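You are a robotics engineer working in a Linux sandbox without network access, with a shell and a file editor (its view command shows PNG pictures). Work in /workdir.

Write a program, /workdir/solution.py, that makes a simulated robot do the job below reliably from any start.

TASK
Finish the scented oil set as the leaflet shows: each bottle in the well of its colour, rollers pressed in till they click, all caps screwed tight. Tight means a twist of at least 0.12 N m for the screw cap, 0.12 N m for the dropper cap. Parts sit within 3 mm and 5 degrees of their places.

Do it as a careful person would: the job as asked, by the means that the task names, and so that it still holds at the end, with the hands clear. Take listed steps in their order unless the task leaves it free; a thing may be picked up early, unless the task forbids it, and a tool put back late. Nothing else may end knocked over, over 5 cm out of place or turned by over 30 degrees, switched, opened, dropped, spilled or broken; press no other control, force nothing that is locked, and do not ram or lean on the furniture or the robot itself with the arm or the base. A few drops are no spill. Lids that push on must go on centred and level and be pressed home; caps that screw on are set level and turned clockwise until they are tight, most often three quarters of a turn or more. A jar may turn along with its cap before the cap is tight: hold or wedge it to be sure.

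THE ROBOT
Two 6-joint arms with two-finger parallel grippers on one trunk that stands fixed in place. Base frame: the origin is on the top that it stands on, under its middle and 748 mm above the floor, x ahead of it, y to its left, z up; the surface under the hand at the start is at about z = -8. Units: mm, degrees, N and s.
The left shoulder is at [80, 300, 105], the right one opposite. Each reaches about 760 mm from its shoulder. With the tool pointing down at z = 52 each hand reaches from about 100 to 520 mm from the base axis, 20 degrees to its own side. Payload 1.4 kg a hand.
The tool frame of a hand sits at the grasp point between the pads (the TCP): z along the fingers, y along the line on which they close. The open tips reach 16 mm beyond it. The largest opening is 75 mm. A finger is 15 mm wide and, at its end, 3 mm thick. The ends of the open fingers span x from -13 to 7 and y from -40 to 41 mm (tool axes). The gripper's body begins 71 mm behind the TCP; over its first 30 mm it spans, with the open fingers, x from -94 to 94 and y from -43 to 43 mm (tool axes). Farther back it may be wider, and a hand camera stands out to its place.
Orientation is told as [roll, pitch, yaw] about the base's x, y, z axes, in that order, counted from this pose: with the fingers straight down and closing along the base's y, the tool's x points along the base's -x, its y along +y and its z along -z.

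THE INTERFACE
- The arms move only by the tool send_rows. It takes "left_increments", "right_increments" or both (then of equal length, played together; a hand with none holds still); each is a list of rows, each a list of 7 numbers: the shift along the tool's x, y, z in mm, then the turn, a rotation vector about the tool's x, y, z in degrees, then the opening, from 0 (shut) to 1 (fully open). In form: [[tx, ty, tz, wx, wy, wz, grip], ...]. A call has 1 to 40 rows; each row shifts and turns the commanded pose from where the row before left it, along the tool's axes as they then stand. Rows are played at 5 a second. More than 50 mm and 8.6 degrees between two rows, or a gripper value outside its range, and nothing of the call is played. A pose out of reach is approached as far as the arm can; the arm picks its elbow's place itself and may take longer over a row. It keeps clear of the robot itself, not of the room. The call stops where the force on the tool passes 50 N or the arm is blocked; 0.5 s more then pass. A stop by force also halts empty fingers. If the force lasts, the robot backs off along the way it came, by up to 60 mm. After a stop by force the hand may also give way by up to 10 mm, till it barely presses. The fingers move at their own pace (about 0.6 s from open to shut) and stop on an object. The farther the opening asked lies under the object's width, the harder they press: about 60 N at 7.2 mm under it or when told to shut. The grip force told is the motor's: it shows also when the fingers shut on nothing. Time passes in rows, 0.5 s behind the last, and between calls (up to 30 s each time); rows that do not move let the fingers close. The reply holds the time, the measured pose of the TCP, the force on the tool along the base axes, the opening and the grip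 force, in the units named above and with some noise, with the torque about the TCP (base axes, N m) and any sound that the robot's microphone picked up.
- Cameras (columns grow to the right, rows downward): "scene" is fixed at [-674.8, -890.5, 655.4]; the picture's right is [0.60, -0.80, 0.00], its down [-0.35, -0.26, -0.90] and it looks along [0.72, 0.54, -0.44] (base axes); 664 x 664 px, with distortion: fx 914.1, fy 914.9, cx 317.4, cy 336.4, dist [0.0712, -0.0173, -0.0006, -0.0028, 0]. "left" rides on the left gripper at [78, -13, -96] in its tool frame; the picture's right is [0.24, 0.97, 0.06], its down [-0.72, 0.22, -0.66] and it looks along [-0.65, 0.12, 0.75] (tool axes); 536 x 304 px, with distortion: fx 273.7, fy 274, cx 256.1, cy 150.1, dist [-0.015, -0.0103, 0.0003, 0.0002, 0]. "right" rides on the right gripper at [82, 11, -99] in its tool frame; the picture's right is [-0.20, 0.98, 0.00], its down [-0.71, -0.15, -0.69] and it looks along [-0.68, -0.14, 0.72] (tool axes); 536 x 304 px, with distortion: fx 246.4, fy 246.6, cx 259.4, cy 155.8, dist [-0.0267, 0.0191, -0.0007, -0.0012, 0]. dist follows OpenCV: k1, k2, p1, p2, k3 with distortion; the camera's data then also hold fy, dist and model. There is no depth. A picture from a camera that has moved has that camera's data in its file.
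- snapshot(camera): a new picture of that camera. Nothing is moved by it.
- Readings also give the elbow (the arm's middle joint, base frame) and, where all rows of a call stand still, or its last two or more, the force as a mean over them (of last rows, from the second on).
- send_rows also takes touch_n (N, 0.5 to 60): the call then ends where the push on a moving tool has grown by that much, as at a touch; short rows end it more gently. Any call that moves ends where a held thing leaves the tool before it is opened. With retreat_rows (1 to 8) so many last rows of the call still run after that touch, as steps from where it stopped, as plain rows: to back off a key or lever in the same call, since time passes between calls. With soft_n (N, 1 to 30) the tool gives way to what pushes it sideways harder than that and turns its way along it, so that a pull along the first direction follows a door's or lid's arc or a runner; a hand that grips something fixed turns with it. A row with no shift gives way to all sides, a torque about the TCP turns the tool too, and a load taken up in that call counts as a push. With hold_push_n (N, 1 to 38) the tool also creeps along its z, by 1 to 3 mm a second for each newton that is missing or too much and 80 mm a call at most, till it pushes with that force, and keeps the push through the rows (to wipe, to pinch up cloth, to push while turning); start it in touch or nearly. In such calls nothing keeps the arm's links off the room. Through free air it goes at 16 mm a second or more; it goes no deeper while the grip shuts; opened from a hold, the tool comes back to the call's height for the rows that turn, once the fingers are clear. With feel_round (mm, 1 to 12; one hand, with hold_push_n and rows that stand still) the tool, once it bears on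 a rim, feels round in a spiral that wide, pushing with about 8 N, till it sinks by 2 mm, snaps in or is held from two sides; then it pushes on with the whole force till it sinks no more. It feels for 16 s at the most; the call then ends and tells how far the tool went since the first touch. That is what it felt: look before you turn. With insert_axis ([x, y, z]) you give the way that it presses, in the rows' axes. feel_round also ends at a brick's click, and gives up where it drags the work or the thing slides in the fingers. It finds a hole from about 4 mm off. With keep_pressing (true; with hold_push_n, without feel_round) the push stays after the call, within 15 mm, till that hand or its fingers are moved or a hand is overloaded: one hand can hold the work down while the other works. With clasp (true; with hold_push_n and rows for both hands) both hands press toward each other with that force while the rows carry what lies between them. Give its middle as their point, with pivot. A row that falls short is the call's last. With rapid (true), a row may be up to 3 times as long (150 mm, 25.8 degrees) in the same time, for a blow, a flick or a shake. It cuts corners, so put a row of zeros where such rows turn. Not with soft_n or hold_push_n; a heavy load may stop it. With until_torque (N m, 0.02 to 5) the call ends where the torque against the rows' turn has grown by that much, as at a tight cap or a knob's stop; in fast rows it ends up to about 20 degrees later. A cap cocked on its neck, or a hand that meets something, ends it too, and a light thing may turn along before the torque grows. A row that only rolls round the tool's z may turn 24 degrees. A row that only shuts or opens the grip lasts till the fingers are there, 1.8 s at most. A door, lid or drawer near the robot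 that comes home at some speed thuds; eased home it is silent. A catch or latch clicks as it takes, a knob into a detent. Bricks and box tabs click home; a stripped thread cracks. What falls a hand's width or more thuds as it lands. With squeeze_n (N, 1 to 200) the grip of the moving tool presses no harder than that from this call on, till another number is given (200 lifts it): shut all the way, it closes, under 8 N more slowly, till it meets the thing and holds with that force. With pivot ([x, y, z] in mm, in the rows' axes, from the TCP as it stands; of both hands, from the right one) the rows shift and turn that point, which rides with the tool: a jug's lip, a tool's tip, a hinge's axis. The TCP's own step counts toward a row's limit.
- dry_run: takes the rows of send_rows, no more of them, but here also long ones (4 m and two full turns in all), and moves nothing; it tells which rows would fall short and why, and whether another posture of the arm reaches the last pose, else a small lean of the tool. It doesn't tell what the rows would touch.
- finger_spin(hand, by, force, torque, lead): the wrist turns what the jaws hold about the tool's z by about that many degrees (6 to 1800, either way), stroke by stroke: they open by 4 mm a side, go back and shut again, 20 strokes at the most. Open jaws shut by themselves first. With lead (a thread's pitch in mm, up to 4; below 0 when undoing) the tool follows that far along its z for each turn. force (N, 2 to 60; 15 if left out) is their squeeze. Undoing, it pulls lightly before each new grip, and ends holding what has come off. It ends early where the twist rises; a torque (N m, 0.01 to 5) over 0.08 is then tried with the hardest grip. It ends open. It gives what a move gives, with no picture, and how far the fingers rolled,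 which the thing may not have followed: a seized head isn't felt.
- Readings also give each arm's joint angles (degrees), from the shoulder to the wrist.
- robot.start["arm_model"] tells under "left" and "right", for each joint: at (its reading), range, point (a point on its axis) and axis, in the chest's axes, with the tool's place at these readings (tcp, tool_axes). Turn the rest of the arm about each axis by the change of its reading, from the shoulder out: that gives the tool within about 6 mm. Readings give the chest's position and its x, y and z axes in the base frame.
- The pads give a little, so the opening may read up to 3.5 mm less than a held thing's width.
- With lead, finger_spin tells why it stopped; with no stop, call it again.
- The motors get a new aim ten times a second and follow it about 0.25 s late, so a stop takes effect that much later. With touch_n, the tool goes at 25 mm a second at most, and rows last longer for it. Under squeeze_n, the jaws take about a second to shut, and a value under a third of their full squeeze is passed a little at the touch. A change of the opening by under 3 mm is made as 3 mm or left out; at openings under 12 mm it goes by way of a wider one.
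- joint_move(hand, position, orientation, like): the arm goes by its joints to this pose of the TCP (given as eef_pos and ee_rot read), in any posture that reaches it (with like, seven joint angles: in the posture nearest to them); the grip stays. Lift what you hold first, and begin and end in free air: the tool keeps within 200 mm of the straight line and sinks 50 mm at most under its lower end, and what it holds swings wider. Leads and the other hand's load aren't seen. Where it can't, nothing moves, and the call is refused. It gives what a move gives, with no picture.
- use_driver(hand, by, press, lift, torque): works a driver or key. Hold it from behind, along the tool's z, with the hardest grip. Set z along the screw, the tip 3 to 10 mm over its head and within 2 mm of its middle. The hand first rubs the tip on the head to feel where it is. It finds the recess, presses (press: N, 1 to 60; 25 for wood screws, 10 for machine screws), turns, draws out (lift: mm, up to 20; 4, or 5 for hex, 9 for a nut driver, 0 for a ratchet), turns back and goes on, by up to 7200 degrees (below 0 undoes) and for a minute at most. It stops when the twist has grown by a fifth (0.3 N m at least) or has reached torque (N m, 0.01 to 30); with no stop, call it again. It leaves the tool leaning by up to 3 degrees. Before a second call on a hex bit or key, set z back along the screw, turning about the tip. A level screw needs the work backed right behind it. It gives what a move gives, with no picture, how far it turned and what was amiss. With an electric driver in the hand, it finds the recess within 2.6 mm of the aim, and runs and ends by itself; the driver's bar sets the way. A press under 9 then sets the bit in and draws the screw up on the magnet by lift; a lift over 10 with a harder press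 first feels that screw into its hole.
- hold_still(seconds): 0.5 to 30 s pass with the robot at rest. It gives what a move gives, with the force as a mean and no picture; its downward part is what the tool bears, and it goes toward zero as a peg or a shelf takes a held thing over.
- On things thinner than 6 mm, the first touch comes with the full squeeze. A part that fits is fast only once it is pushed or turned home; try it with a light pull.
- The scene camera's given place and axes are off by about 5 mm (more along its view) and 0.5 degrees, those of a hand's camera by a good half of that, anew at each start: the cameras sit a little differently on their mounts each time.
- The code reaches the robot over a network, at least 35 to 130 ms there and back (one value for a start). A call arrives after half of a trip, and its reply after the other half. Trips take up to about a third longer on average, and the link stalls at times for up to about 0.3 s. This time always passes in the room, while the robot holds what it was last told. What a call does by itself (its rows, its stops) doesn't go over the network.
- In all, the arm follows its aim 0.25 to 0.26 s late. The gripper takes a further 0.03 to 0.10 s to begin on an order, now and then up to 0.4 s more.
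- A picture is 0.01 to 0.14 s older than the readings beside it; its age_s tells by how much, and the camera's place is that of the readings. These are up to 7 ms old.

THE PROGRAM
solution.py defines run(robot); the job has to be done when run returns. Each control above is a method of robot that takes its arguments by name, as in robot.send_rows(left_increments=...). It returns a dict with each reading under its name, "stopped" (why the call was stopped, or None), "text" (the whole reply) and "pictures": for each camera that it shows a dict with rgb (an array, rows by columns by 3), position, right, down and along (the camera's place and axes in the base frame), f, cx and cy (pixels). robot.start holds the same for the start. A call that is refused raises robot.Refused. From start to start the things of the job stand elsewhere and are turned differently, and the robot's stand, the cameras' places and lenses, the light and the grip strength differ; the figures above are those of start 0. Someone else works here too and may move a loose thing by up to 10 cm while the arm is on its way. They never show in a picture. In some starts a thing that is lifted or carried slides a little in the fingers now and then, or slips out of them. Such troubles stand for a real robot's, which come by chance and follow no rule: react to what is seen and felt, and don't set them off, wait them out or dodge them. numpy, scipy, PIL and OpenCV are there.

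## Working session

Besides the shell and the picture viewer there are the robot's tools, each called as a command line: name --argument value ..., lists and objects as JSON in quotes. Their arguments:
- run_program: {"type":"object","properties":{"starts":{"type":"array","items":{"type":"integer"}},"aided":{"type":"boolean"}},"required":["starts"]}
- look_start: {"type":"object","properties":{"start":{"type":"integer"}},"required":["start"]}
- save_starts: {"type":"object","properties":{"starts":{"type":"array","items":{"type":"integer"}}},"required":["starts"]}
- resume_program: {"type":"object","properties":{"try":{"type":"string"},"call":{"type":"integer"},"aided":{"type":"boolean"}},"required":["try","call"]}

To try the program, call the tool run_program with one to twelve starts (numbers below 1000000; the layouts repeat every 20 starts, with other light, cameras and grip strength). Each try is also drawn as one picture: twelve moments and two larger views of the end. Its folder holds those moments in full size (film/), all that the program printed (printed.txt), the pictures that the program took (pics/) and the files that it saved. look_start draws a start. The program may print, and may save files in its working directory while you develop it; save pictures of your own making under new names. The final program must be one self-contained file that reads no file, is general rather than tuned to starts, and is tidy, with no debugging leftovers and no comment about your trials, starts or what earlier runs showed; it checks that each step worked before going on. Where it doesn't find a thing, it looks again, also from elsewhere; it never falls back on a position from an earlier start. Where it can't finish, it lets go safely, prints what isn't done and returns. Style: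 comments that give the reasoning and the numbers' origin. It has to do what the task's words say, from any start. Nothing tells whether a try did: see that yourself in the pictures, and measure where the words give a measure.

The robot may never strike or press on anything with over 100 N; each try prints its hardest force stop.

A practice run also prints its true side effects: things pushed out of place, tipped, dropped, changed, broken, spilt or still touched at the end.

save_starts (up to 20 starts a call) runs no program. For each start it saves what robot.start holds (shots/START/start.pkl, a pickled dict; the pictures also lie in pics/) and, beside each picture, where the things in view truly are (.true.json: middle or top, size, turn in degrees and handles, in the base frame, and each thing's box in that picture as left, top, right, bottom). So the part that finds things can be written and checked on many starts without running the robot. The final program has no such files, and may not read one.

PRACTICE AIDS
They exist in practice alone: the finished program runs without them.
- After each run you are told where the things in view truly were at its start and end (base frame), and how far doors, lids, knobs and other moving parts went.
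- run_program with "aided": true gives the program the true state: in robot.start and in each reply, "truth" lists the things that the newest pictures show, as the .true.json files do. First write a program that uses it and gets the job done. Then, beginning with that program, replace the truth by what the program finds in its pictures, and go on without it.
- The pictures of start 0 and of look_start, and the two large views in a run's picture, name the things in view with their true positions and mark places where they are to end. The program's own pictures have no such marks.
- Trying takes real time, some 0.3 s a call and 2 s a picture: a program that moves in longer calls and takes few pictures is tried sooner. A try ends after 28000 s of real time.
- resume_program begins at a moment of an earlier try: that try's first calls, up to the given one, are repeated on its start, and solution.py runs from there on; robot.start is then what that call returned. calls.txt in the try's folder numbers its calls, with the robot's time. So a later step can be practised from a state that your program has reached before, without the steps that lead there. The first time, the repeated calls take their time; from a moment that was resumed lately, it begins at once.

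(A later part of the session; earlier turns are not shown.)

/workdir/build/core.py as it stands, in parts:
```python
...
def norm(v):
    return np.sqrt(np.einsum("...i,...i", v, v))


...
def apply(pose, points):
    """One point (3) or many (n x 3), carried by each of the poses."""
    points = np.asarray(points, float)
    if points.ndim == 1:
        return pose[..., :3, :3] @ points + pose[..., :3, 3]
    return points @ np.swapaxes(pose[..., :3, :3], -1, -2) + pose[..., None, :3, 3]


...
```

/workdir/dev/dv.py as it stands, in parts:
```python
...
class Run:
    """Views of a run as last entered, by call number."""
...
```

```bash
cd /workdir && cat tmp/q2.py | head -30; dev/lg2 039_start71 773 909 '.' 130 | head -120
```

```text
import sys;sys.path[:0]=['/workdir/build','/workdir/dev']
from dv import *
R=Run(sys.argv[1]);p=np.array(eval(sys.argv[2]),float);a,b=(int(x) for x in sys.argv[3:5])
V=[(n,v) for n in sorted(R.V) if a<=n<=b and (v:=R.view(n)).project(p)[1]]
V=sorted(sorted(V,key=lambda x:norm(x[1].eye-p))[:18],key=lambda x:x[0])
ims=[R.crop(n,p,45,200,False) for n,v in V];ims+=[0*ims[0]]*(-len(ims)%6)
cv2.imwrite('/workdir/tmp/a.png',np.vstack([np.hstack(ims[i:i+6]) for i in range(0,len(ims),6)]));print([int(norm(v.eye-p)) for n,v in V])
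773 plan roller [232. 329. 7.] 11.28 left lean 63 slack 11 w 14 5.65 5.88 1 lavender
776 track left roller [.33 .34 .96] 137 0 [0. -.05 .52 -1.45 0. 0.]
778 track left roller [.26 .27 .95] 125 1 [-.04 1.15 -1.63 -2.68 -0. 0.]
781 track left roller [.22 .23 .87] 122 0 [0. 0. 0. 0. 0. -0.]
783 gripped 14.7 14.36
792 inhand .22 .25 [0. 2.25 -27.]
792 track left roller [.3 .4 .57] 62 3 [.08 -.2 .26 .34 -2.2 -0.]
792 track right roller [.23 .24 .95] 37 0 [-0. 0. 0. -0. -0. 0.]
792 track right roller [.24 .28 .74] 65 0 [0. -0. 0. -0. -0. -0.]
792 track right roller [.31 .32 .95] 69 7 [-.88 .11 -1.89 -.09 -.81 .02]
794 deliver [('lavender', 6)]
799 track right lavender [.41 .51 .63] 166 1 [.06 -.11 -.01 .02 .02 .15]
799 track left lavender [.39 .44 .77] 70 9 [.7 .06 -.04 -.03 .08 -.79]
799 inhand .18 .24 [.75 -3. 3.]
799 track right roller [.25 .26 .96] 70 0 [.02 -.01 .05 .03 .1 0.]
799 track left roller [.25 .32 .63] 57 1 [.09 -0. -.01 .04 -.33 0.]
801 track right lavender [.41 .51 .63] 163 1 [.02 .03 -.01 0. -.02 .3]
801 track right roller [.24 .24 .96] 66 0 [-0. -0. 0. -0. 0. 0.]
802 lower 9.86 1.99 [-.15 .07 -.42 -.21 .18] 
803 lower 8.66 9.64 [-1.48 -.33 -.5 .01 .24] 
804 lower 8.66 8.37 [.37 .7 -.36 -.41 .52] 
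805 lower 8.66 8.66 [.35 .21 -.62 -.47 .42] 
806 lower 7.46 8.94 [-1.34 -.45 -.79 .35 .31] 
807 lower 7.46 6.88 [-.28 -.16 -.71 -.22 .46] 
808 lower 6.26 5.83 [.83 .31 -.49 -.86 .52] 
809 lower 5.06 5.88 [-.84 -.54 -.66 -.07 .5] 
810 lower 3.86 5.69 [-.38 -.07 -.1 -.06 .67] 
811 lower 2.66 5.53 [-1.9 .35 .25 .45 .77] 
812 lower 1.46 4.08 [1.74 1.67 .66 -.5 1.22] 
813 lower .26 4.56 [-.86 .97 .66 -.45 .87] 
814 tap [0. 0.] 5.15 [.84 -1.56]
815 tap [-.33 .3] 3.56 [-1.91 -2.13]
816 tap [.06 -.63] 5.02 [.69 -1.5]
817 tap [.47 .62] 5.55 [1.15 -.84]
818 tap [-.89 -.16] 4.28 [-1.16 -1.48]
819 tap [.85 -.54] 5.6 [2.49 -.7]
820 tap [-.29 1.06] 4.79 [-.48 -.83]
821 tap [-.55 -1.06] 5.29 [1.21 -.6]
822 tap [1.2 .44] 5.88 [2.43 -.59]
823 tap [-1.25 .52] 4.52 [-.66 -.84]
824 tap [.6 -1.29] 5.03 [2.13 -2.06]
825 tap [.45 1.42] 4.74 [.05 -1.32]
826 tap [-1.35 -.78] 3.55 [-2.24 -2.03]
827 tap [1.58 -.35] 5.18 [2.7 -.8]
828 tap [-.97 1.38] 4.05 [-1.6 -1.07]
829 tap [-.23 -1.73] 5.05 [1.17 -1.29]
830 tap [1.38 1.16] 4.51 [.31 -1.43]
831 tap [-1.85 .08] 4.23 [-1.54 -.47]
832 tap [1.35 -1.35] 5.56 [3.43 -1.18]
833 tap [-.09 1.96] 4.77 [-.73 -.62]
834 tap [-1.29 -1.54] 4.7 [-.12 -1.12]
835 tap [2.04 .27] 5.77 [3.34 -.91]
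835 SETBACK the roller doesn't go in
847 inhand .21 .26 [0. 0. -9.]
847 track left roller [.27 .32 .7] 67 2 [.65 .16 .72 .2 -1.69 .01]
847 track right roller [.23 .24 .95] 45 0 [0. 0. 0. -0. 0. -0.]
847 track right roller [.29 .3 .95] 64 1 [-.44 .1 -.49 .02 .2 -0.]
847 track right roller [.31 .32 .95] 100 1 [.07 -.02 .03 .24 .08 0.]
849 deliver [('lavender', 3)]
854 track right lavender [.48 .58 .71] 181 9 [-.04 -.41 -.01 .04 -.02 -.12]
854 track left lavender [.3 .35 .7] 37 1 [.08 -.03 .01 .01 -.05 -.08]
854 inhand .21 .23 [.75 -1.5 9.]
854 track right roller [.23 .25 .86] 59 0 [0. 0. 0. -0. -0. 0.]
854 track left roller [.18 .28 .42] 60 0 [0. 0. 0. -0. -0. 0.]
856 track right lavender [.49 .59 .69] 176 0 [-.02 -.02 -.01 -0. -.01 -.09]
856 track right roller [.26 .26 .95] 55 0 [.11 -.05 .03 .01 .03 .02]
857 lower 8.69 9.38 [-1.11 .27 .07 .35 .29] 
858 lower 7.49 8.26 [-1.98 -.16 -.17 -.35 .09] 
859 lower 7.49 8.02 [.13 .18 .08 .34 .63] 
860 lower 6.29 8.0 [-.49 .15 .02 .18 .43] 
861 lower 6.29 7.56 [-.38 .13 .01 .15 .5] 
862 lower 5.09 6.24 [-.09 .7 .2 -.07 .61] 
863 lower 5.09 6.15 [.14 .23 .33 -.21 .49] 
864 lower 3.89 5.96 [.01 .26 .41 -.1 .5] 
865 lower 2.69 5.89 [-.53 .46 1.05 -.18 .21] 
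866 lower 1.49 5.9 [-.69 .46 1.1 -.82 .04] 
867 tap [0. 0.] 5.54 [-.64 -.77]
868 tap [-.33 .3] 4.77 [-.75 .56]
869 tap [.06 -.63] 5.96 [.23 .13]
870 tap [.47 .62] 6.44 [-.31 .01]
871 tap [-.89 -.16] 6.14 [-.22 .29]
872 tap [.85 -.54] 5.78 [1.68 .61]
873 tap [-.29 1.06] 5.62 [.08 .39]
874 tap [-.55 -1.06] 5.13 [-2. -.51]
875 tap [1.2 .44] 6.24 [.88 -.19]
876 tap [-1.25 .52] 5.07 [-.47 1.25]
877 tap [.6 -1.29] 5.44 [.59 .49]
878 tap [.45 1.42] 6.01 [-.66 -.09]
879 tap [-1.35 -.78] 4.2 [-2.47 -.07]
880 lower 3.0 3.99 [.5 .08 .91 .36 -.3] 
881 lower .0 3.95 [-.07 -.22 1.54 -.41 -.74] 
882 lower -3.0 3.79 [-2.48 -.56 1.79 -.9 -1.19] 
883 rock 2.03
884 lower -.97 2.34 [-.21 .31 1.54 -.98 -.39] 
885 lower -3.97 2.06 [-.22 .03 1.6 -1.13 -.5] 
886 rock 1.33
887 lower -1.67 2.2 [-.8 .38 1.27 -.15 -.53] 
888 lower -4.67 1.82 [-.9 -.04 1.5 -.77 -.61] 
888 down roller 1.82
895 track left lavender [.46 .51 .83] 144 3 [-.24 -.12 -.01 .01 -.09 .91]
895 track left roller [.32 .33 .95] 84 2 [-.44 -.63 -1.23 -0. 0. -0.]
897 track left lavender [.43 .5 .73] 142 2 [.04 -.15 -.02 .05 -.01 -.05]
897 track left roller [.34 .34 .95] 82 27 [-2.18 1.74 2.01 -0. 0. -0.]
899 measure roller lavender .89
899 stroke 41 left [4. 18. 17. 17. 17. 17. 18.]
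902 track left roller [.28 .29 .96] 111 14 [-.43 -.03 .01 0. -0. 0.]
904 track left roller [.28 .29 .95] 111 1 [-.02 -.03 -.01 -0. 0. -0.]
907 track left roller [.29 .31 .87] 111 11 [-.16 -.04 -.03 0. -0. 0.]
909 press 3.0 [.07 -.43] 9.7 [0. 1.2 1.9] 
```

```bash
cd /workdir && cat src/i_skill.py
```

```text
# ----------------------------------------------------------------------------------------
# Taking things and putting them down.
# ----------------------------------------------------------------------------------------
CARRY_SQUEEZE = 25  # N
# How well the pose of a thing is known between the pads, and on a bottle.
IN_HAND, ON_BOTTLE = [1.2, 0.25, 1.2, 0.7, 1.5, 0.7], [0.6, 0.6, 2, 0, 0, 0]
# Where a thing goes: a pose in its host's axes, and the height over it at which the two meet.
Seat = collections.namedtuple("Seat", "host offset entry")


class Lost(Setback):
    """A thing isn't where it was: it has been moved, or it has slipped from the fingers."""

    def __init__(self, thing):
        super().__init__(f"the {thing.kind} isn't where it was")
        self.thing = thing


def seat_pose(world, seat):
    return world.pose(seat.host) @ seat.offset


def table_seat(world, rack, pose):
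    return Seat(rack, inv(world.pose(rack)) @ pose, 0)


def still_there(world, view, thing):
    """Check on a loose thing, which may have rolled or been nudged a little."""
    world.put(thing, world.pose(thing), thing.spread)
    score = track(world, view, thing)
    if score and score > SEEN and swap_ends(world, [view], thing):
        raise Setback("the cap lies the other way round")
    if score is None or score > SEEN:
        return True
    poses = variants(thing.kind, world.sized(world.pose(thing)), np.arange(-20, 21, 5))
    found = best_pose([view], thing.kind, poses, world.bodies([thing]), 10, 1.0)
    log("  again", found.score, (found.pose - poses[4])[:3, 3])  # DEV
    if found.score > FOUND:
        world.put(thing, rigid(found.pose), thing.spread)
    return found.score > SEEN


def approach(rig, thing, hold, loose=False):
    """Bring the open fingers down round a thing, with a look at it at every stage."""
    world, hand = rig.world, hold.hand

    def tool(height):
        return shift(z=height) @ world.pose(thing) @ hold.spin @ inv(hold.grip.held)

    top = apply(world.sized(world.pose(thing)), thing.shape.bounds.corners)[:, 2].max()
    clear = top - apply(tool(0), TIP_MIDDLE)[2] + 9
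    rig.park(OTHER[hand])
    rig.go(hand, rig.nearest_posture(hand, tool(clear + 25)))
    rig.arms[hand].grip(hold.grip.opening)
    rig.arms[hand].at_work = True
    for height in (clear, 0):
        view = observe(rig, hand)
        if not loose:
            track(world, view, thing)
        elif not still_there(world, view, thing):
            raise Lost(thing)
        if not height:
            rig.settle(hand, tool(clear), (1.5, 1.5, 3, 2, 2, 2), TIP_MIDDLE)
        rig.slide(hand, tool(height + 1.5), 5)
    track(world, observe(rig, hand), thing)
    rig.settle(hand, tool(0), (0.9, 0.9, 0.8, 2, 2, 2), TIP_MIDDLE)
    if norm(rig.miss(hand, tool(0), TIP_MIDDLE)[:3]) > 3.5:  # a finger has landed on something
        raise Lost(thing)


def check_held(rig, thing, hold):
    """The pads give a little. A grip that isn't firm may have caught any part of the thing."""
    least, most = (hold.grip.width - 5, hold.grip.width + 2) if hold.grip.firm else (3, hold.grip.opening - 1)
    if not least < rig.arms[hold.hand].width < most:
        raise Lost(thing)


def close_on(rig, thing, hold, squeeze):
    rig.arms[hold.hand].grip(0, squeeze_n=squeeze)
    check_held(rig, thing, hold)


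def pick_up(rig, thing, hold):
    world, hand = rig.world, hold.hand
    approach(rig, thing, hold, loose=True)
    close_on(rig, thing, hold, CARRY_SQUEEZE)
    log("gripped", rig.arms[hand].width, hold.grip.width)  # DEV
    # The pads centre and square the thing. In their own plane it stays as it was.
    pads = shift(*TIP_MIDDLE)
    off = as_six(inv(world.tool(hand) @ pads) @ world.pose(thing) @ hold.spin @ inv(hold.grip.held) @ pads)
    held = pads @ nudge(off * [1, 0, 1, 0, 1, 0]) @ inv(pads) @ hold.grip.held
    world.put(thing, held, IN_HAND, hand)
    rig.lift(hand, RISE + 20)


def feel_down(rig, hand, tool):
    """Lower the empty hand toward a pose till it bears. Returns how high over the pose it stays."""
    target = height = -rig.miss(hand, tool, TIP_MIDDLE)[2]
    rig.settle(hand, shift(z=height) @ tool, (1.5, 1.5, 3, 3, 3, 3), TIP_MIDDLE, 3)
    while 0.5 < height < target + 4.5 and target > -3:
        target -= 1.2
        rig.steer(hand, shift(z=target) @ tool, (0.35, 0.35, 0.6, 1.5, 1.5, 1.5), TIP_MIDDLE,
                  contact=rig.arms[hand].lead_for(3 * Z, TIP_MIDDLE))
        height = -rig.miss(hand, tool, TIP_MIDDLE)[2]
    log("  feel", height, rig.miss(hand, tool, TIP_MIDDLE)[:3] @ tool[:3, :2], rig.arms[hand].width, rig.arms[hand].force)  # DEV
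    return height


def dig_out(rig, thing, well, half):
    """Take a thing out of a well, where it lies too near the walls for the fingers to go round it.
    They go in as far as they can and pinch what they reach. That draws the thing to the middle,
    so that they get deeper the next time."""
    world, deepest = rig.world, well.entry - 6

    def opening(depth):
        return 2 * (half - TIP_THICKNESS - 0.18 * depth)  # the fingers thicken by 0.18 mm a mm

    choices = []
    for hand, mouth in itertools.product(SIDE, well.offset @ shift(z=well.entry) @ QUARTERS):
        x, y, _ = apply(inv(world.pose(well.host) @ mouth), world.middle(thing))
        tips = np.clip(x, TIP_HALF + 1.5 - half, half - TIP_HALF - deepest)  # room for their slanted edges
        grip = Grip(shift(*TIP_MIDDLE) @ DOWN @ shift(-tips, 0, -3), opening(0), opening(5), 0, False)
        q = world.joints(hand, shift(z=[5, RISE]) @ world.pose(well.host) @ mouth @ inv(grip.held))
        room = np.min(joint_room(q) + [0, 8])  # higher up, the tool may lean
        if room > 2 and rig.clearance(hand, q, grip.opening, [thing]).min() > 4:
            choices.append(Hold(min(room, 16) / 8 - abs(x - tips) - abs(y) / 4 + rig.whim(), hand, grip, mouth))
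            log("  dig choice", hand, x, y, tips, choices[-1].merit)  # DEV
    if not choices:
        raise NoWay(f"no grip on the {thing.kind} in the well")
    hold = max(choices, key=lambda hold: hold.merit)
    approach(rig, well.host, hold)
    hand, arm = hold.hand, rig.arms[hold.hand]
    bottom = shift(z=-3 - deepest) @ world.pose(well.host) @ hold.spin @ inv(hold.grip.held)
    for _ in range(7):
        depth = deepest - feel_down(rig, hand, bottom)
        arm.grip(0, squeeze_n=10)
        log("dig", depth, arm.width, rig.look(hand) and "")  # DEV
        if depth > 7 and arm.width > (5 if depth > deepest - 2 else 1.8 * world.scale * ROLLER_RADIUS):
            break
        arm.grip(opening(min(max(depth, 0) + 5, deepest)))
    close_on(rig, thing, hold, CARRY_SQUEEZE)
    held = inv(world.tool(hand)) @ world.pose(thing)
    world.put(thing, shift(y=-apply(held, MIDDLE[thing.kind] * Z)[1]) @ held, IN_HAND, hand)
    rig.lift(hand, RISE + 20)
    return Carry(0, hold, None, thing, None, None)


def watch(rig, hand, point, slants, sides=()):
    """Bring the other camera to where it sees a point at this hand, best along the line on which
    the jaws close: it then shows just what the hand's own camera can't tell. `sides` are the
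    places from which it has looked before."""
    world, other = rig.world, OTHER[hand]
    q, eyes = rig.viewpoints(other, point, [180, 200, 230, 280, 340, 420, 520], slants)
    bodies = world.bodies([thing for thing in world.known()
                           if thing.carrier or norm((world.middle(thing) - point)[:2]) < 12])
    spots = point + circle(7, 0, 6)
    shown = np.mean([~hidden(spot, eyes, bodies + world.gripper(hand), 0) for spot in spots], 0)
    sight = np.abs(unit(eyes - point) @ world.tool(hand)[:3, 1])
    unlike = np.min([angle_between(eyes - point, side - point) for side in sides] + [30 + 0 * shown], 0)
    merits = 8 * shown + 5 * sight + unlike / 12 - norm(eyes - point) / 40 - norm(q - rig.arms[other].q) / 200
    return rig.go_to_best(other, q, merits)


def find_in_hand(world, views, thing, swing, reach, sure):
    """Search for a held thing, which may have slid and swung between the pads. Where it fits
    much better elsewhere, start afresh on it there. Returns how well it fits."""
    tool, others = world.tool(thing.carrier), world.bodies([thing])
    pads, pose = tool @ shift(z=10), world.sized(world.pose(thing))
    stayed, slid = (match(views, thing.shape, pads @ turn("y", np.arange(-swing, swing + 1, 3)) @ inv(pads) @ pose,
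                          others, reach, 0.75, tool[:3, [0, 2]].T) for swing, reach in ((3, 1.5), (swing, reach)))
    log("  inhand", stayed.score, slid.score, as_six(inv(pads) @ rigid(slid.pose) @ inv(rigid(pose)) @ pads)[[0, 2, 4]])  # DEV
    if slid.score > max(1.2 * stayed.score, sure):
        world.put(thing, inv(tool) @ rigid(slid.pose), IN_HAND, thing.carrier)
    return slid.score


def inspect(rig, thing):
    """Show a held part to the other camera, over bare table, to see how it sits between the pads.
    Returns whether that is clear enough to put it in."""
    world, hand, views, places = rig.world, thing.carrier, [], []
    x, y, lean, roll = grid(np.arange(180, 381, 40), SIDE[hand] * np.arange(-140, 101, 40), [45, 55], [90, -90])
    tools = shift(x, y, 125)
    tools = tools @ turn("z", heading(tools[:, :3, 3] - shoulder(hand))) @ turn("y", -lean) @ turn("z", roll) @ DOWN
    behind = tools[:, :3, 3] - np.array([80, 125])[:, None, None] * tools[:, :3, 1] / tools[:, 2:3, 1]
    q = world.joints(hand, tools)
    merits = (room_at(behind, world.bodies([thing]), 70).min(0) / 25 + lean / 15 - np.hypot(x - 240, y) / 80
              - norm(q - rig.arms[hand].q) / 150)
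    rig.park(OTHER[hand])
    if not rig.go_to_best(hand, q, np.where(joint_room(q) > 3, merits, -np.inf)):
        return True
    point = apply(world.tool(hand), (TIP_Z + 10) * Z)
    while len(views) < 3 and watch(rig, hand, point, [10, 25, 40, 55], [view.eye for view in views]):
        views.append(rig.look(OTHER[hand]))
        world.fit_fingers(views[-1], hand)
        places.append(inv(world.tool(hand)) @ views[-1].pose)
    for view, place in zip(views, places):  # as each stood to the fingers
        view.pose, view.hands = world.tool(hand) @ place, world.gripper(hand)
    world.put(thing, expected := world.own_pose(thing), IN_HAND, hand)
    score = find_in_hand(world, views + [own := rig.look(hand)], thing, 42, 12, SEEN)
    swung = angle_between(expected[:3, 2], world.own_pose(thing)[:3, 2])
    swap_ends(world, views + [own], thing)
    for view in [own] + views[::-1]:
        if view is own or world.fit_fingers(view, hand):
            track(world, view, thing)
    rig.catch_up()
    rig.park(OTHER[hand])
    return score > FOUND or swung < 20


def line_up(rig, thing, hold, seat, cameras):
    """Hold a thing just over its seat, as the cameras see the two."""
    world, hand = rig.world, hold.hand
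    for round_ in range(3):
        views, scores = [observe(rig, camera) for camera in cameras], []
        for view in views:
            world.enter(view)
            if seat.host.kind != "rack":
                scores.append(track(world, view, seat.host))
            if view.hand != hand:
                world.fit_fingers(view, hand)
        if max((score for score in scores if score is not None), default=1) < SEEN / 2:
            raise Lost(seat.host)
        # From afar, a roller is too faint to tell from what is behind it.
        views = [view for view in views if thing.kind != "roller" or norm(view.eye - world.middle(thing)) < 300]
        if not round_:
            find_in_hand(world, views, thing, *((9, 6) if thing.kind == "roller" else (24, 12)), FOUND)
        for view in views:
            world.enter(view)
            track(world, view, thing)
        tool = shift(z=seat.entry + 4) @ seat_pose(world, seat) @ hold.spin @ inv(world.own_pose(thing))
        if rig.clearance(hand, rig.nearest_posture(hand, tool)[None], without=[thing], table=-4) < 0:
            raise Setback(f"the {thing.kind} has slid in the fingers")
        if rig.settle(hand, tool, (1.5, 1.5, 2, 1.5, 1.5, 1.2), foot_of(world, thing)):
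            break
        cameras = cameras[:1]


def foot_of(world, thing):
    """A held thing's lower end, in the tool's axes."""
    return apply(world.own_pose(thing), world.scale * thing.shape.bounds.corners[:, 2].min() * Z)


def height_over(world, thing, seat):
    return world.pose(thing)[2, 3] - seat_pose(world, seat)[2, 3]


def lower(rig, thing, hold, seat):
    """Lower a held thing till it bears. Just over the opening it goes on only when it is centred.
    Returns its height over the seat. A roller with an easy fit may snap home already now."""
    world, hand, foot = rig.world, hold.hand, foot_of(rig.world, thing)
    seated = seat_pose(world, seat) @ hold.spin @ inv(world.own_pose(thing))
    target, leeway = height_over(world, thing, seat), 0.4 if seat.entry else np.inf
    if target < seat.entry - 1:
        seated = shift(*-rig.miss(hand, seated, foot)[:2]) @ seated
    while target > -9 and (height := height_over(world, thing, seat)) < target + 4 and not rig.heard("snap"):
        off_centre = norm(rig.miss(hand, seated, foot)[:2])
        if height < seat.entry - 2.5:
            target -= 3
        elif height < seat.entry - 0.5 or off_centre < leeway + max(height - seat.entry - 2, 0):
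            target -= 1.2
        else:
            leeway += 0.06
        rig.steer(hand, shift(z=target) @ seated, (0.35, 0.35, 0.6, 0.8, 0.8, 0.8), foot,
                  contact=rig.arms[hand].lead_for(3 * Z, foot) * (height < seat.entry + 2))
        log("  lower", target, height_over(world, thing, seat), rig.miss(hand, seated, foot)[[0, 1, 3, 4, 5]], rig.arms[hand].sounds)  # DEV
    return 0 if rig.heard("snap") else height_over(world, thing, seat)


def tap_round(rig, thing, hold, seat):
    """A thing bears on the rim: tap it down at places ever farther out, each time with a little
    sideways rub, till it sinks. The fits leave less play than the cameras can resolve."""
    world, arm, foot = rig.world, rig.arms[hold.hand], foot_of(rig.world, thing)
    seated = seat_pose(world, seat) @ hold.spin @ inv(world.own_pose(thing))
    rim = min(height_over(world, thing, seat), seat.entry + 2)
    for count in range(22):
        around = turn("z", 137.5 * count)  # the golden angle spreads them evenly
        here, there = -rig.miss(arm.hand, seated, foot)[:3] * [1, 1, 0], apply(around, 0.45 * count ** 0.5 * X)
        rub = apply(around, 0.7 * Y)
        way = np.array([here + 2 * Z, there - rub + 2 * Z, there - rub + Z, there - rub,
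                        there - Z, there + rub - 2 * Z, there - 4 * Z])
        arm.follow(list(rig.nearest_posture(arm.hand, shift(*(way + rim * Z).T) @ seated)), contact=None, **SOFT)
        log("  tap", there[:2], height_over(world, thing, seat), -rig.miss(arm.hand, seated, foot)[:2])  # DEV
        if height_over(world, thing, seat) < rim - 1.7 or rig.heard("snap"):
            return True
    return False


def rock(rig, thing, hold, seat):
    """A thing that has entered may jam. Rock it round its foot, with a light push."""
    world, arm, foot = rig.world, rig.arms[hold.hand], foot_of(rig.world, thing)
    seated = seat_pose(world, seat) @ hold.spin @ inv(world.own_pose(thing))
    around = turn("z", 90 * np.arange(9))
    tilts = around @ turn("x", [1, 1.5, 2, 2.5, 3, 3.5, 3.5, 3.5, 0]) @ inv(around)
    tools = shift(*apply(world.tool(arm.hand), foot)) @ tilts @ shift(*-apply(seated, foot)) @ seated
    arm.follow(list(rig.nearest_posture(arm.hand, tools)), push=arm.lead_for(-4 * Z, foot), contact=None, **SOFT)
    log("  rock", height_over(world, thing, seat))  # DEV


def insert(rig, thing, hold, seat):
    """Bring a lined-up thing down into its seat. Returns whether it is in far enough to stay."""
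    height = lower(rig, thing, hold, seat)
    rim = max(height, seat.entry)
    if height > seat.entry - max(2.5, seat.entry / 4):
        if not tap_round(rig, thing, hold, seat):
            return False
        height = lower(rig, thing, hold, seat)
    for _ in range(3):
        if height > 2:
            rock(rig, thing, hold, seat)
            height = lower(rig, thing, hold, seat)
    return height < min(5.5, rim - 2.2) and (thing.kind in COLOURS or height > -5)  # else it went past the neck


def put_down(rig, thing, hold, seat):
    """Line a held thing up over its seat and lower it till it bears."""
    world, hand = rig.world, hold.hand
    above = shift(z=seat.entry) @ seat_pose(world, seat) @ hold.spin @ inv(world.own_pose(thing))
    rig.park(OTHER[hand])
    rig.go(hand, rig.nearest_posture(hand, shift(z=28) @ above))
    rig.slide(hand, shift(z=13) @ above, 5)
    point = apply(world.tool(hand), foot_of(world, thing)) - 5 * Z
    watched = seat.entry and watch(rig, hand, point, [40, 52, 64, 74])
    check_held(rig, thing, hold)
    line_up(rig, thing, hold, seat, [OTHER[hand], hand] if watched else [hand])
    if not seat.entry:
        lower(rig, thing, hold, seat)
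    elif not insert(rig, thing, hold, seat):
        raise Setback(f"the {thing.kind} doesn't go in")
    log("down", thing.kind, height_over(world, thing, seat))  # DEV


def relax(rig, hand):
    """Stop pressing, or the hand would spring away as it opens."""
    arm = rig.arms[hand]
    arm.send([arm.q + arm.droop], **SOFT)


def let_go(rig, hand):
    """Open as wide as there is room for, since a thing can cling to a pad, and go up."""
    world, arm, thing = rig.world, rig.arms[hand], rig.load(hand)
    relax(rig, hand)
    if thing:
        world.put(thing, world.pose(thing), ON_TABLE)
    widths = np.minimum(arm.width + np.arange(9, 46, 6), 75)
    gaps = np.array([rig.clearance(hand, arm.q[None], width)[0] for width in widths])
    arm.grip(widths[np.minimum.accumulate(gaps) >= min(gaps[0] - 0.5, 3)][-1])
    rig.lift(hand, RISE)
    arm.at_work = False
```

```bash
cd /workdir && python3 tmp/q2.py 039_start71 313,182,72 850 970
```

```text
[201, 165, 201, 188, 185, 183, 161, 144, 187, 182, 184, 164, 146]
```

View /workdir/tmp/a.png

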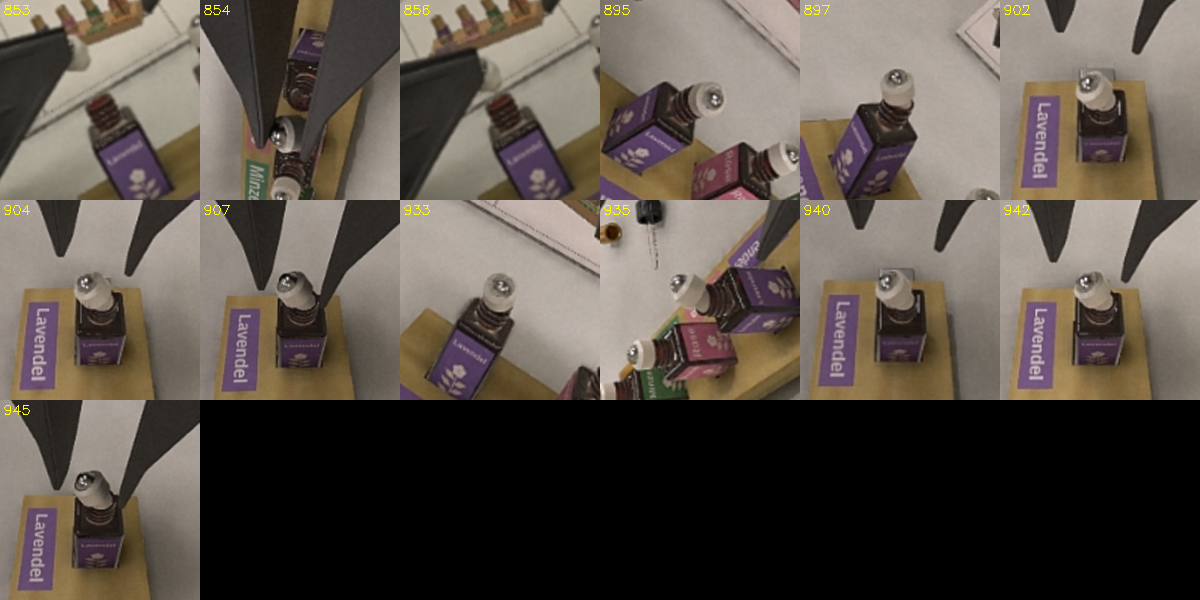

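```bash
cd /workdir && cat tmp/qe.py; python3 tmp/qe.py '039_*' roller | cut -c1-150 | head -50; for f in runs/03[5-9]_*/log.txt; do grep -E " press " $f | awk '/snap/ && !s {printf "%s ", $3; s=1} $3=="0.0"{s=0}'; done; echo
```

```text
import sys;sys.path[:0]=['/workdir/build','/workdir/dev']
from dv import *
rows=[]
for d in sorted(glob.glob('/workdir/runs/'+sys.argv[1]+'_start*')):
    try: R=Run(d)
    except Exception: continue
    L=[l.split() for l in R.log];i=0
    while i<len(L):
        if len(L[i])>1 and L[i][1]=='lower' and L[i-1][1]=='settle':
            n0=int(L[i][0]);j=i;taps=0
            while j<len(L) and L[j][1] not in('down','SETBACK'): taps+=L[j][1]=='tap';j+=1
            n=max(k for k in R.V if k<=n0);th=R.V[n][1];held=[t for t in th if t[2]]
            if j<len(L) and held and held[0][0] in sys.argv[2].split(',') and held[0][1][2,3]>50:
                k,P,c=held[0];host=min([t for t in th if t[0] in COLOURS],key=lambda t:norm(t[1][:2,3]-P[:2,3]))
                T=R.R[n][2].get('truth') or []
                tb=[t for t in T if KIND.get(t['name'])==host[0]]
                tr=[t for t in T if KIND.get(t['name'])==k and tb and norm(np.subtract(t['centre'],tb[0]['centre'])[:2])<15]
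                if tr:
                    bel=apply(P,(2.4 if k=='roller' else 15)*Z)-apply(host[1],34*Z);e=np.subtract(tr[0]['centre'],tb[0]['centre'])-bel
                    tool=R.V[n][0]['hands'][2 if c=='left' else 5][1];out=unit(tool[:3,2]*[1,1,0])
                    rows.append((d[-11:].replace('_start','/'),n,c,round(angle_between(tool[:3,2],-Z)),taps,L[j][1],e@out,e@np.cross(Z,out),e[2],{a:b for a,b in tr[0].items() if a in('tilt','turn')}))
            i=j
        i+=1
E=np.array([r[6:9] for r in rows if r[4]==0 and r[5]=='down']);print(len(E),E.mean(0),E.std(0))
for r in rows:
    if r[4] or r[5]!='down': print(*r[:6],np.array(r[6:9]),r[9])
print(collections.Counter((r[3]//10*10,r[4]==0) for r in rows))
0 nan nan
Counter()
27.0 21.0 27.0 18.0 21.0 15.0 30.0 24.0 24.0 18.0 15.0 15.0 9.0 12.0 15.0 15.0 12.0 12.0 21.0 24.0 24.0 18.0 18.0 24.0 12.0 6.0 12.0 3.0 6.0 9.0 9.0 18.0 18.0 24.0 21.0 27.0 15.0 12.0 12.0 12.0 9.0 12.0 15.0 12.0 9.0 15.0 15.0 18.0 27.0 24.0 27.0 24.0 24.0 27.0 24.0 27.0 24.0 24.0 9.0 9.0 33.0 12.0 15.0 12.0 9.0 15.0 18.0 24.0 24.0 12.0 12.0 18.0 12.0 12.0 21.0 9.0 6.0 24.0 24.0 24.0 24.0 24.0 27.0 21.0 21.0 24.0 /workdir/tmp/qe.py:24: RuntimeWarning: Mean of empty slice.
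  E=np.array([r[6:9] for r in rows if r[4]==0 and r[5]=='down']);print(len(E),E.mean(0),E.std(0))
numpy/_core/_methods.py:144: RuntimeWarning: invalid value encountered in scalar divide
  ret = ret.dtype.type(ret / rcount)
numpy/_core/_methods.py:222: RuntimeWarning: Degrees of freedom <= 0 for slice
  ret = _var(a, axis=axis, dtype=dtype, out=out, ddof=ddof,
numpy/_core/_methods.py:180: RuntimeWarning: invalid value encountered in divide
  arrmean = um.true_divide(arrmean, div, out=arrmean,
numpy/_core/_methods.py:214: RuntimeWarning: invalid value encountered in scalar divide
  ret = ret.dtype.type(ret / rcount)
```

```bash
cd /workdir && python3 tmp/qe.py '03[89]' roller 2>&1 | cut -c1-150 | head -50; python3 tmp/qe.py '03[89]' cap 2>&1 | cut -c1-150 | head -50; cat tmp/v3.py; python3 tmp/v3.py 22 039_start71:787,789,791,792,842,844,846,847,853,856:roller
```

```text
40 [-0.06 -0.14 -0.47] [0.84 0.61 1.03]
038/63 811 right 70 1 down [-0.21 -0.24 -0.27] {'tilt': 2}
038/70 411 right 70 8 down [-0.64 -0.71  0.66] {'tilt': 2}
038/75 565 right 64 1 down [0.9  1.11 1.69] {'tilt': 1}
039/65 563 left 57 22 SETBACK [ 0.04 -0.03 -1.74] {'tilt': 2}
039/71 558 left 61 22 SETBACK [ 0.79  0.47 -2.01] {'tilt': 2}
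039/71 801 left 66 22 SETBACK [-2.18  0.76  0.2 ] {'tilt': 34}
039/71 856 left 77 13 down [-0.19  1.59  0.4 ] {'tilt': 42}
Counter({(60, True): 24, (70, True): 9, (50, True): 6, (70, False): 3, (60, False): 3, (40, True): 1, (50, False): 1})
31 [ 0.09 -0.02 -0.72] [0.85 0.75 1.37]
038/63 1042 left 58 1 down [-0.07 -0.85  1.07] {'tilt': 0}
038/67 1195 right 72 7 down [ 1.94 -0.81 -1.75] {'tilt': 1}
039/64 1262 left 56 1 down [0.46 0.98 0.27] {'tilt': 1}
039/65 966 right 63 3 down [1.17 0.54 0.8 ] {'tilt': 5}
039/65 1166 left 58 2 down [-0.2  -0.33 -0.06] {'tilt': 0}
039/68 717 right 68 1 down [1.04 0.54 0.77] {'tilt': 1}
039/72 852 right 70 22 SETBACK [ 2.37 -0.86  0.58] {'tilt': 2}
039/73 1077 right 74 22 SETBACK [0.15 0.28 1.66] {'tilt': 0}
039/74 824 right 72 1 down [-0.78 -0.22  1.04] {'tilt': 0}
039/74 1248 right 73 3 down [1.07 0.45 1.6 ] {'tilt': 1}
Counter({(50, True): 11, (60, True): 9, (70, True): 8, (70, False): 5, (40, True): 3, (50, False): 3, (60, False): 2})
import sys;sys.path[:0]=['/workdir/build','/workdir/dev']
from dv import *
"""v3 half RUN:n,n[:kind] ..."""
half=float(sys.argv[1]);C=[]
for a in sys.argv[2:]:
    a=a.split(':');R=Run(a[0])
    for n in map(int,a[1].split(',')):
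        n=max(k for k in R.V if k<=n)
        if len(a)>2: p=np.array(eval(a[2]),float) if ',' in a[2] else a[2] if a[2] in SIDE else apply([x for x in R.V[n][1] if x[0]==a[2]][0][1],68*Z*(a[2] in COLOURS))
        else: k=[x for x in R.V[n][1] if x[2]][0];p=apply(k[1],SHAPES[k[0]].bounds.corners[:,2].min()*Z*.6)
        C.append((R,n,p))
o=min(260,1400//len(C))
cv2.imwrite('tmp/a.png',np.vstack([np.hstack([R.crop(n,p,half,o,ov) for R,n,p in C]) for ov in (0,1)]))
```

View /workdir/tmp/a.png

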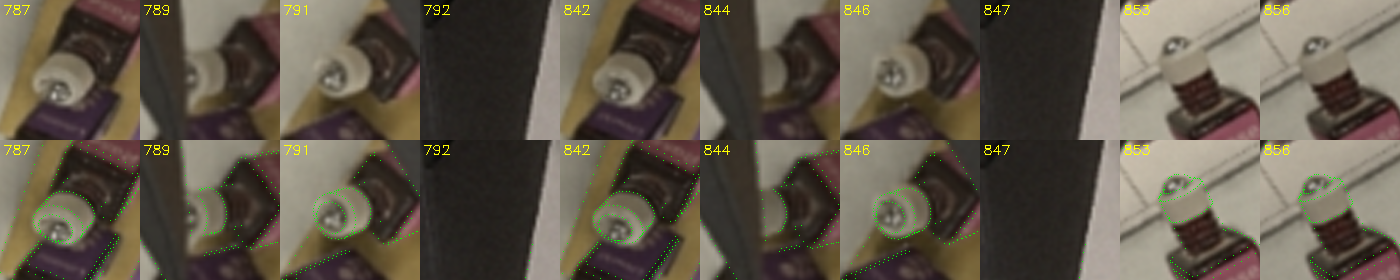

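```bash
cd /workdir && python3 tmp/v3.py 22 039_start71:787,789,791,792,846,853,856; dev/lg2 039_start71 725 792 '.' 130 | grep -v lower | head -50
```

```text
725 plan roller [374. -137. 7.] 3.63 left lean 110 slack 7 w 19 4.03 6.37 16 [250. 328.]
728 track left roller [.34 .35 .96] 84 1 [0. -1.78 -.57 2.26 0. -0.]
730 track left roller [.27 .27 .97] 111 3 [-.02 -3.48 .37 .13 0. -0.]
734 track left roller [.25 .27 .88] 110 2 [-.01 -.19 -.05 -.44 0. 0.]
743 gripped 17.1 18.56
744 deliver 0 [250. 328.]
748 inhand .2 .33 [-3.75 .75 6.]
748 track left roller [.35 .4 .75] 84 0 [.03 .28 -.13 .17 -.3 -.1]
751 track left roller [.28 .33 .73] 86 0 [-.03 .24 -.12 -.13 -.07 .07]
760 down roller -1.41
765 confirm roller [248. 324. 8.] [.53 .3 .97] 137 [-13. 11. -1.] -9
767 confirm roller [248. 324. 8.] [.41 0. 0.] 0 [-13. 13. -1.] 0
769 confirm roller [248. 324. 8.] [.42 0. 0.] 0 [-13. 10. -1.] 10
771 confirm roller [248. 324. 8.] [.44 0. 0.] 0 [-13. 9. -1.] -90
771 track left roller [.26 .26 .94] 138 3 [-.02 -1.52 2.73 1.36 0. -0.]
771 track left roller [.32 .32 .97] 136 24 [.28 -1.35 .82 .42 -0. -0.]
771 track left roller [.22 .22 .97] 153 0 [0. 0. 0. 0. 0. 0.]
771 track left roller [.27 .29 .88] 134 12 [.12 .37 .03 -.09 0. 0.]
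773 plan roller [232. 329. 7.] 11.28 left lean 63 slack 11 w 14 5.65 5.88 1 lavender
776 track left roller [.33 .34 .96] 137 0 [0. -.05 .52 -1.45 0. 0.]
778 track left roller [.26 .27 .95] 125 1 [-.04 1.15 -1.63 -2.68 -0. 0.]
781 track left roller [.22 .23 .87] 122 0 [0. 0. 0. 0. 0. -0.]
783 gripped 14.7 14.36
792 inhand .22 .25 [0. 2.25 -27.]
792 track left roller [.3 .4 .57] 62 3 [.08 -.2 .26 .34 -2.2 -0.]
792 track right roller [.23 .24 .95] 37 0 [-0. 0. 0. -0. -0. 0.]
792 track right roller [.24 .28 .74] 65 0 [0. -0. 0. -0. -0. -0.]
792 track right roller [.31 .32 .95] 69 7 [-.88 .11 -1.89 -.09 -.81 .02]
```

View /workdir/tmp/a.png

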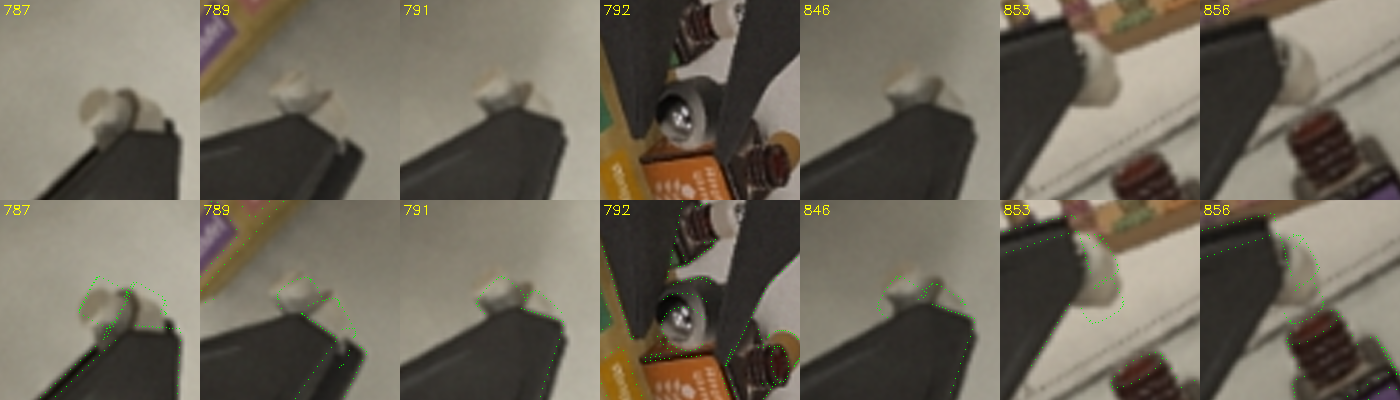

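```bash
cd /workdir && cat tmp/qi.py; python3 tmp/qi.py '03[5-9]' 2>&1 | cut -c1-130 | head -70
```

```text
import glob,re,sys
rows=[]
for d in sorted(glob.glob('/workdir/runs/'+sys.argv[1]+'_start*')):
    try: L=open(d+'/log.txt').read().split('\n')
    except: continue
    cur=None;grip=''
    for i,l in enumerate(L):
        w=l.split()
        if len(w)<2: continue
        if w[1]=='gripped': grip=round(float(w[2])-float(w[3]),1)
        if w[1]=='inhand':
            T=[x.split() for x in L[i+1:i+14] if x.split() and x.split()[0]==w[0] and x.split()[1]=='track']
            prev=[x.split() for x in L[max(i-9,0):i] if x.split() and x.split()[0]==w[0] and x.split()[1]=='track']
            if T and not prev and T[0][3]=='roller' and len(T)>1:
                cur=dict(run=d[-11:].replace('_start','/'),n=w[0],grip=grip,st=float(w[2]),sl=float(w[3]),j=' '.join(w[4:]),tr=[float(t[4][1:]) for t in T],taps=0,out='')
        if cur:
            if w[1]=='tap': cur['taps']+=1
            if w[1] in('down','SETBACK'): cur['out']=' '.join(w[1:])[:28];rows.append(cur);cur=None
rows.sort(key=lambda r:r['sl'])
print(len(rows))
for k,r in enumerate(rows):
    if k<10 or r['taps'] or 'SETB' in r['out']: print(k,*r.values())
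import numpy as np
print(np.percentile([r['grip'] for r in rows if r['grip']!=''],[0,5,25,50,75,95,100]))
108
0 035/35 397 -0.8 0.21 0.21 [-1.5 -3. 6. ] [0.27, 0.46, 0.25, 0.32] 0 down roller -0.28
1 035/21 432 -0.7 0.21 0.22 [-0. -1.5 6. ] [0.24, 0.39, 0.28, 0.4] 17 down roller -1.03
2 037/43 677 -1.1 0.16 0.22 [ -6. 8.25 -36. ] [0.31, 0.3, 0.19, 0.18] 0 down roller 4.58
3 038/78 546 -1.1 0.21 0.22 [-4.5 6. 39. ] [0.26, 0.37, 0.28, 0.4] 0 down roller 0.43
4 035/21 623 -0.9 0.24 0.24 [0. 0.75 3. ] [0.3, 0.33, 0.26, 0.3] 0 down roller 0.44
5 037/52 669 -0.3 0.24 0.24 [ 1.5 -0. -0. ] [0.36, 0.41, 0.47, 0.33] 22 SETBACK the roller doesn't g
6 035/35 481 -1.3 0.2 0.25 [-0.75 -4.5 18. ] [0.26, 0.43, 0.23, 0.3] 0 down roller 0.45
7 036/22 604 -0.7 0.25 0.25 [ 0.75 -0.75 -3. ] [0.36, 0.44, 0.31, 0.35] 0 down roller 0.44
8 036/32 1174 -1.0 0.17 0.25 [ 3. -6.75 0. ] [0.39, 0.37, 0.44, 0.41] 0 down roller -0.01
9 036/37 643 -0.7 0.25 0.25 [-0.75 -2.25 6. ] [0.27, 0.33, 0.36, 0.47] 0 down roller 1.72
14 039/71 792 0.3 0.22 0.25 [ 0. 2.25 -27. ] [0.3, 0.23, 0.24, 0.31] 22 SETBACK the roller doesn't g
18 037/43 611 -1.1 0.21 0.26 [-0.75 0. 33. ] [0.33, 0.33, 0.22, 0.25] 0 SETBACK the left hand has me
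19 037/43 625 -1.1 0.23 0.26 [ 2.25 1.5 -24. ] [0.34, 0.33, 0.2, 0.25] 0 SETBACK the left hand has me
23 039/71 847 0.3 0.21 0.26 [ 0. 0. -9.] [0.27, 0.23, 0.29, 0.31] 13 down roller 1.82
27 037/43 542 -1.1 0.21 0.27 [-0.75 -4.5 24. ] [0.31, 0.28, 0.49, 0.23] 22 SETBACK the roller doesn't g
29 037/52 745 -0.3 0.27 0.27 [-1.5 0. -0. ] [0.34, 0.33, 0.37, 0.36] 22 SETBACK the roller doesn't g
34 036/32 965 -1.0 0.28 0.28 [-0.75 -1.5 -3. ] [0.27, 0.28, 0.53, 0.33] 22 SETBACK the roller doesn't g
35 037/52 816 -0.3 0.28 0.28 [-0.75 -0. 3. ] [0.35, 0.27, 0.37, 0.32] 22 SETBACK the roller doesn't g
38 038/75 556 -1.0 0.26 0.28 [-2.25 -5.25 18. ] [0.47, 0.35, 0.28, 0.25] 1 down roller -0.29
39 039/65 553 -1.1 0.26 0.28 [ 2.25 -1.5 -0. ] [0.3, 0.39, 0.32, 0.29] 22 SETBACK the roller doesn't g
44 036/32 809 -0.5 0.29 0.29 [ 0. -1.5 3. ] [0.3, 0.43, 0.38, 0.41] 10 down roller -1.1
47 037/49 741 -0.9 0.28 0.29 [ 0. 0. -6.] [0.32, 0.33, 0.34, 0.49] 1 down roller 0.13
49 038/63 801 -1.0 0.25 0.29 [-0.75 -2.25 0. ] [0.23, 0.31, 0.37, 0.46] 1 down roller 1.42
50 038/70 399 -0.9 0.29 0.29 [ 0.75 -1.5 -3. ] [0.33, 0.34, 0.4, 0.4] 8 down roller 0.42
68 037/46 761 -1.1 0.31 0.31 [-0.75 -0.75 -0. ] [0.26, 0.38, 0.43, 0.27] 1 down roller 1.57
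75 037/47 520 -1.0 0.3 0.32 [ 0.75 -2.25 -6. ] [0.36, 0.39, 0.37, 0.29] 22 SETBACK the roller doesn't g
80 039/71 547 -1.3 0.32 0.32 [ 0. -1.5 -3. ] [0.43, 0.32, 0.31, 0.34] 22 SETBACK the roller doesn't g
83 036/32 651 -1.1 0.3 0.33 [-0.75 -2.25 0. ] [0.46, 0.43, 0.36, 0.41] 22 SETBACK the roller doesn't g
84 036/32 1140 -1.0 0.33 0.33 [ 0.75 -1.5 -3. ] [0.35, 0.42, 0.34, 0.4] 0 SETBACK the roller doesn't g
88 036/32 714 -1.1 0.33 0.34 [-1.5 -2.25 3. ] [0.47, 0.48, 0.37, 0.44] 13 down roller 0.85
97 036/37 555 -0.5 0.23 0.35 [ 2.25 -2.25 -3. ] [0.32, 0.39, 0.38, 0.44] 2 down roller 2.1
[-1.5   -1.3   -1.1   -1.    -0.7   -0.335  0.3  ]
```

```bash
cd /workdir && cat > tmp/qo.py <<'E'
import sys;sys.path[:0]=['/workdir/build','/workdir/dev']
from dv import *
rows=collections.defaultdict(list)
for d in sorted(glob.glob('/workdir/runs/'+sys.argv[1]+'_start*')):
    try: R=Run(d)
    except Exception: continue
    for l in R.log:
        w=l.split()
        if len(w)>4 and w[1]=='measure' and w[2]!='bottle':
            ks=[k for k in R.V if k>int(w[0])]
            if not ks: continue
            th=R.V[min(ks)][1];b=[t for t in th if t[0]==w[3]]
            if not b: continue
            top=apply(b[0][1],68*Z);o=min([norm(t[1][:2,3]-top[:2]) for t in th if t[0]==w[2]]+[99])
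            rows[w[2]].append((round(o,1),d[-11:],w[0],w[4]))
for k,r in rows.items(): print(k,len(r),np.percentile([x[0] for x in r],[50,90]),sorted(r)[-5:])
E
python3 tmp/qo.py '03[6-9]' | cut -c1-400; grep -n "def track" -A42 src/g_survey.py
```

```text
roller 77 [0.3 0.8] [(np.float64(1.2), '039_start62', '553', '1.82'), (np.float64(1.4), '038_start67', '557', '0.04'), (np.float64(1.8), '038_start75', '594', '1.02'), (np.float64(3.3), '039_start71', '899', '0.89'), (np.float64(4.4), '039_start71', '937', '1.98')]
cap 132 [0.4 0.9] [(np.float64(1.3), '038_start67', '1305', '-5.76'), (np.float64(1.4), '037_start58', '924', '-6.11'), (np.float64(1.4), '038_start75', '1046', '-4.98'), (np.float64(1.7), '036_start37', '849', '-6.08'), (np.float64(1.7), '038_start61', '1435', '-5.95')]
dropper 22 [0.25 0.49] [(np.float64(0.4), '039_start65', '1361', '-1.76'), (np.float64(0.4), '039_start73', '1369', '-0.48'), (np.float64(0.5), '039_start72', '1542', '-0.09'), (np.float64(0.6), '036_start26', '1417', '-0.86'), (np.float64(0.7), '039_start64', '1468', '1.0')]
123:def track(world, view, thing):
124-    """Look for a thing near where it is expected, and correct the estimate by it.
125-    Returns how well it fits (0 to 1), or None if too little of it is in sight."""
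126-    pose = world.sized(world.pose(thing))
127-    if thing.carrier:
128-        pads = world.tool(thing.carrier) @ shift(z=10)
129-        poses = pads @ turn("y", [0, -3, 3, -6, 6]) @ inv(pads) @ pose
130-    else:
131-        poses = variants(thing.kind, pose, [0, -3, 3])
132-    reach = min(2 + 2.5 * world.doubt(view, thing), 9)
133-    found = match([view], thing.shape, poses, world.bodies([thing]), reach, 0.5, view.pose[:3, :2].T)
134-    world.surprise = 0  # DEV
135-    if found.count >= 15 and found.score > SEEN:
136-        if not world.fit(view, thing, found.pose, SURPRISE) and found.score > PLAIN:  # then it has shifted
137-            world.put(thing, world.own_pose(thing), thing.spread, thing.carrier)
138-            world.fit(view, thing, found.pose, SURPRISE)
139-    log("  track", view.hand, thing.kind, np.array([found.score, found.edges, found.colour]), int(found.count), round(world.surprise), as_six(inv(rigid(pose)) @ world.pose(thing)))  # DEV
140-    return found.score if found.count >= 15 else None
141-
142-
143-def swap_ends(world, views, thing):
144-    """A cap's outline is the same both ways round. But at the open end, the middle is half as
145-    bright as the rim or less. Turns the cap round if the pictures say so, and returns whether."""
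146-    if thing.kind != "cap":
147-        return False
148-    pose, votes = world.sized(world.pose(thing)), 0.0
149-    for view, (z, outward) in itertools.product(views, ((0, -1), (CAP_LENGTH, 1))):
150-        facing = outward * unit(view.eye - apply(pose, z * Z)) @ pose[:3, 2]
151-        rings = apply(pose, np.vstack([circle(radius, z, 24) for radius in (10, 7, 4)]))
152-        uv, shown = view.project(rings)
153-        shown = (shown & ~hidden(view.eye, rings, world.bodies([thing]) + view.hands)).reshape(3, -1).all(0)
154-        if facing > 0.25 and shown.mean() > 0.6:
155-            levels = np.log(pixels_at(view.image, uv).mean(1) + 0.03).reshape(3, -1)[:, shown]
156-            votes += outward * facing * (np.clip(np.median(levels[0]) - np.median(levels[1:]), 0, 0.7) - 0.25)
157-    log("  ends", votes)  # DEV
158-    if votes > 0.08:
159-        swapped = world.own_pose(thing) @ shift(z=world.scale * CAP_LENGTH) @ turn("x", 180)
160-        world.put(thing, swapped, thing.spread, thing.carrier)
161-    return votes > 0.08
162-
163-
164-def observe(rig, hand):
165-    """A new picture, with the arm's calibration brought up to date by the rack and the holder."""
```

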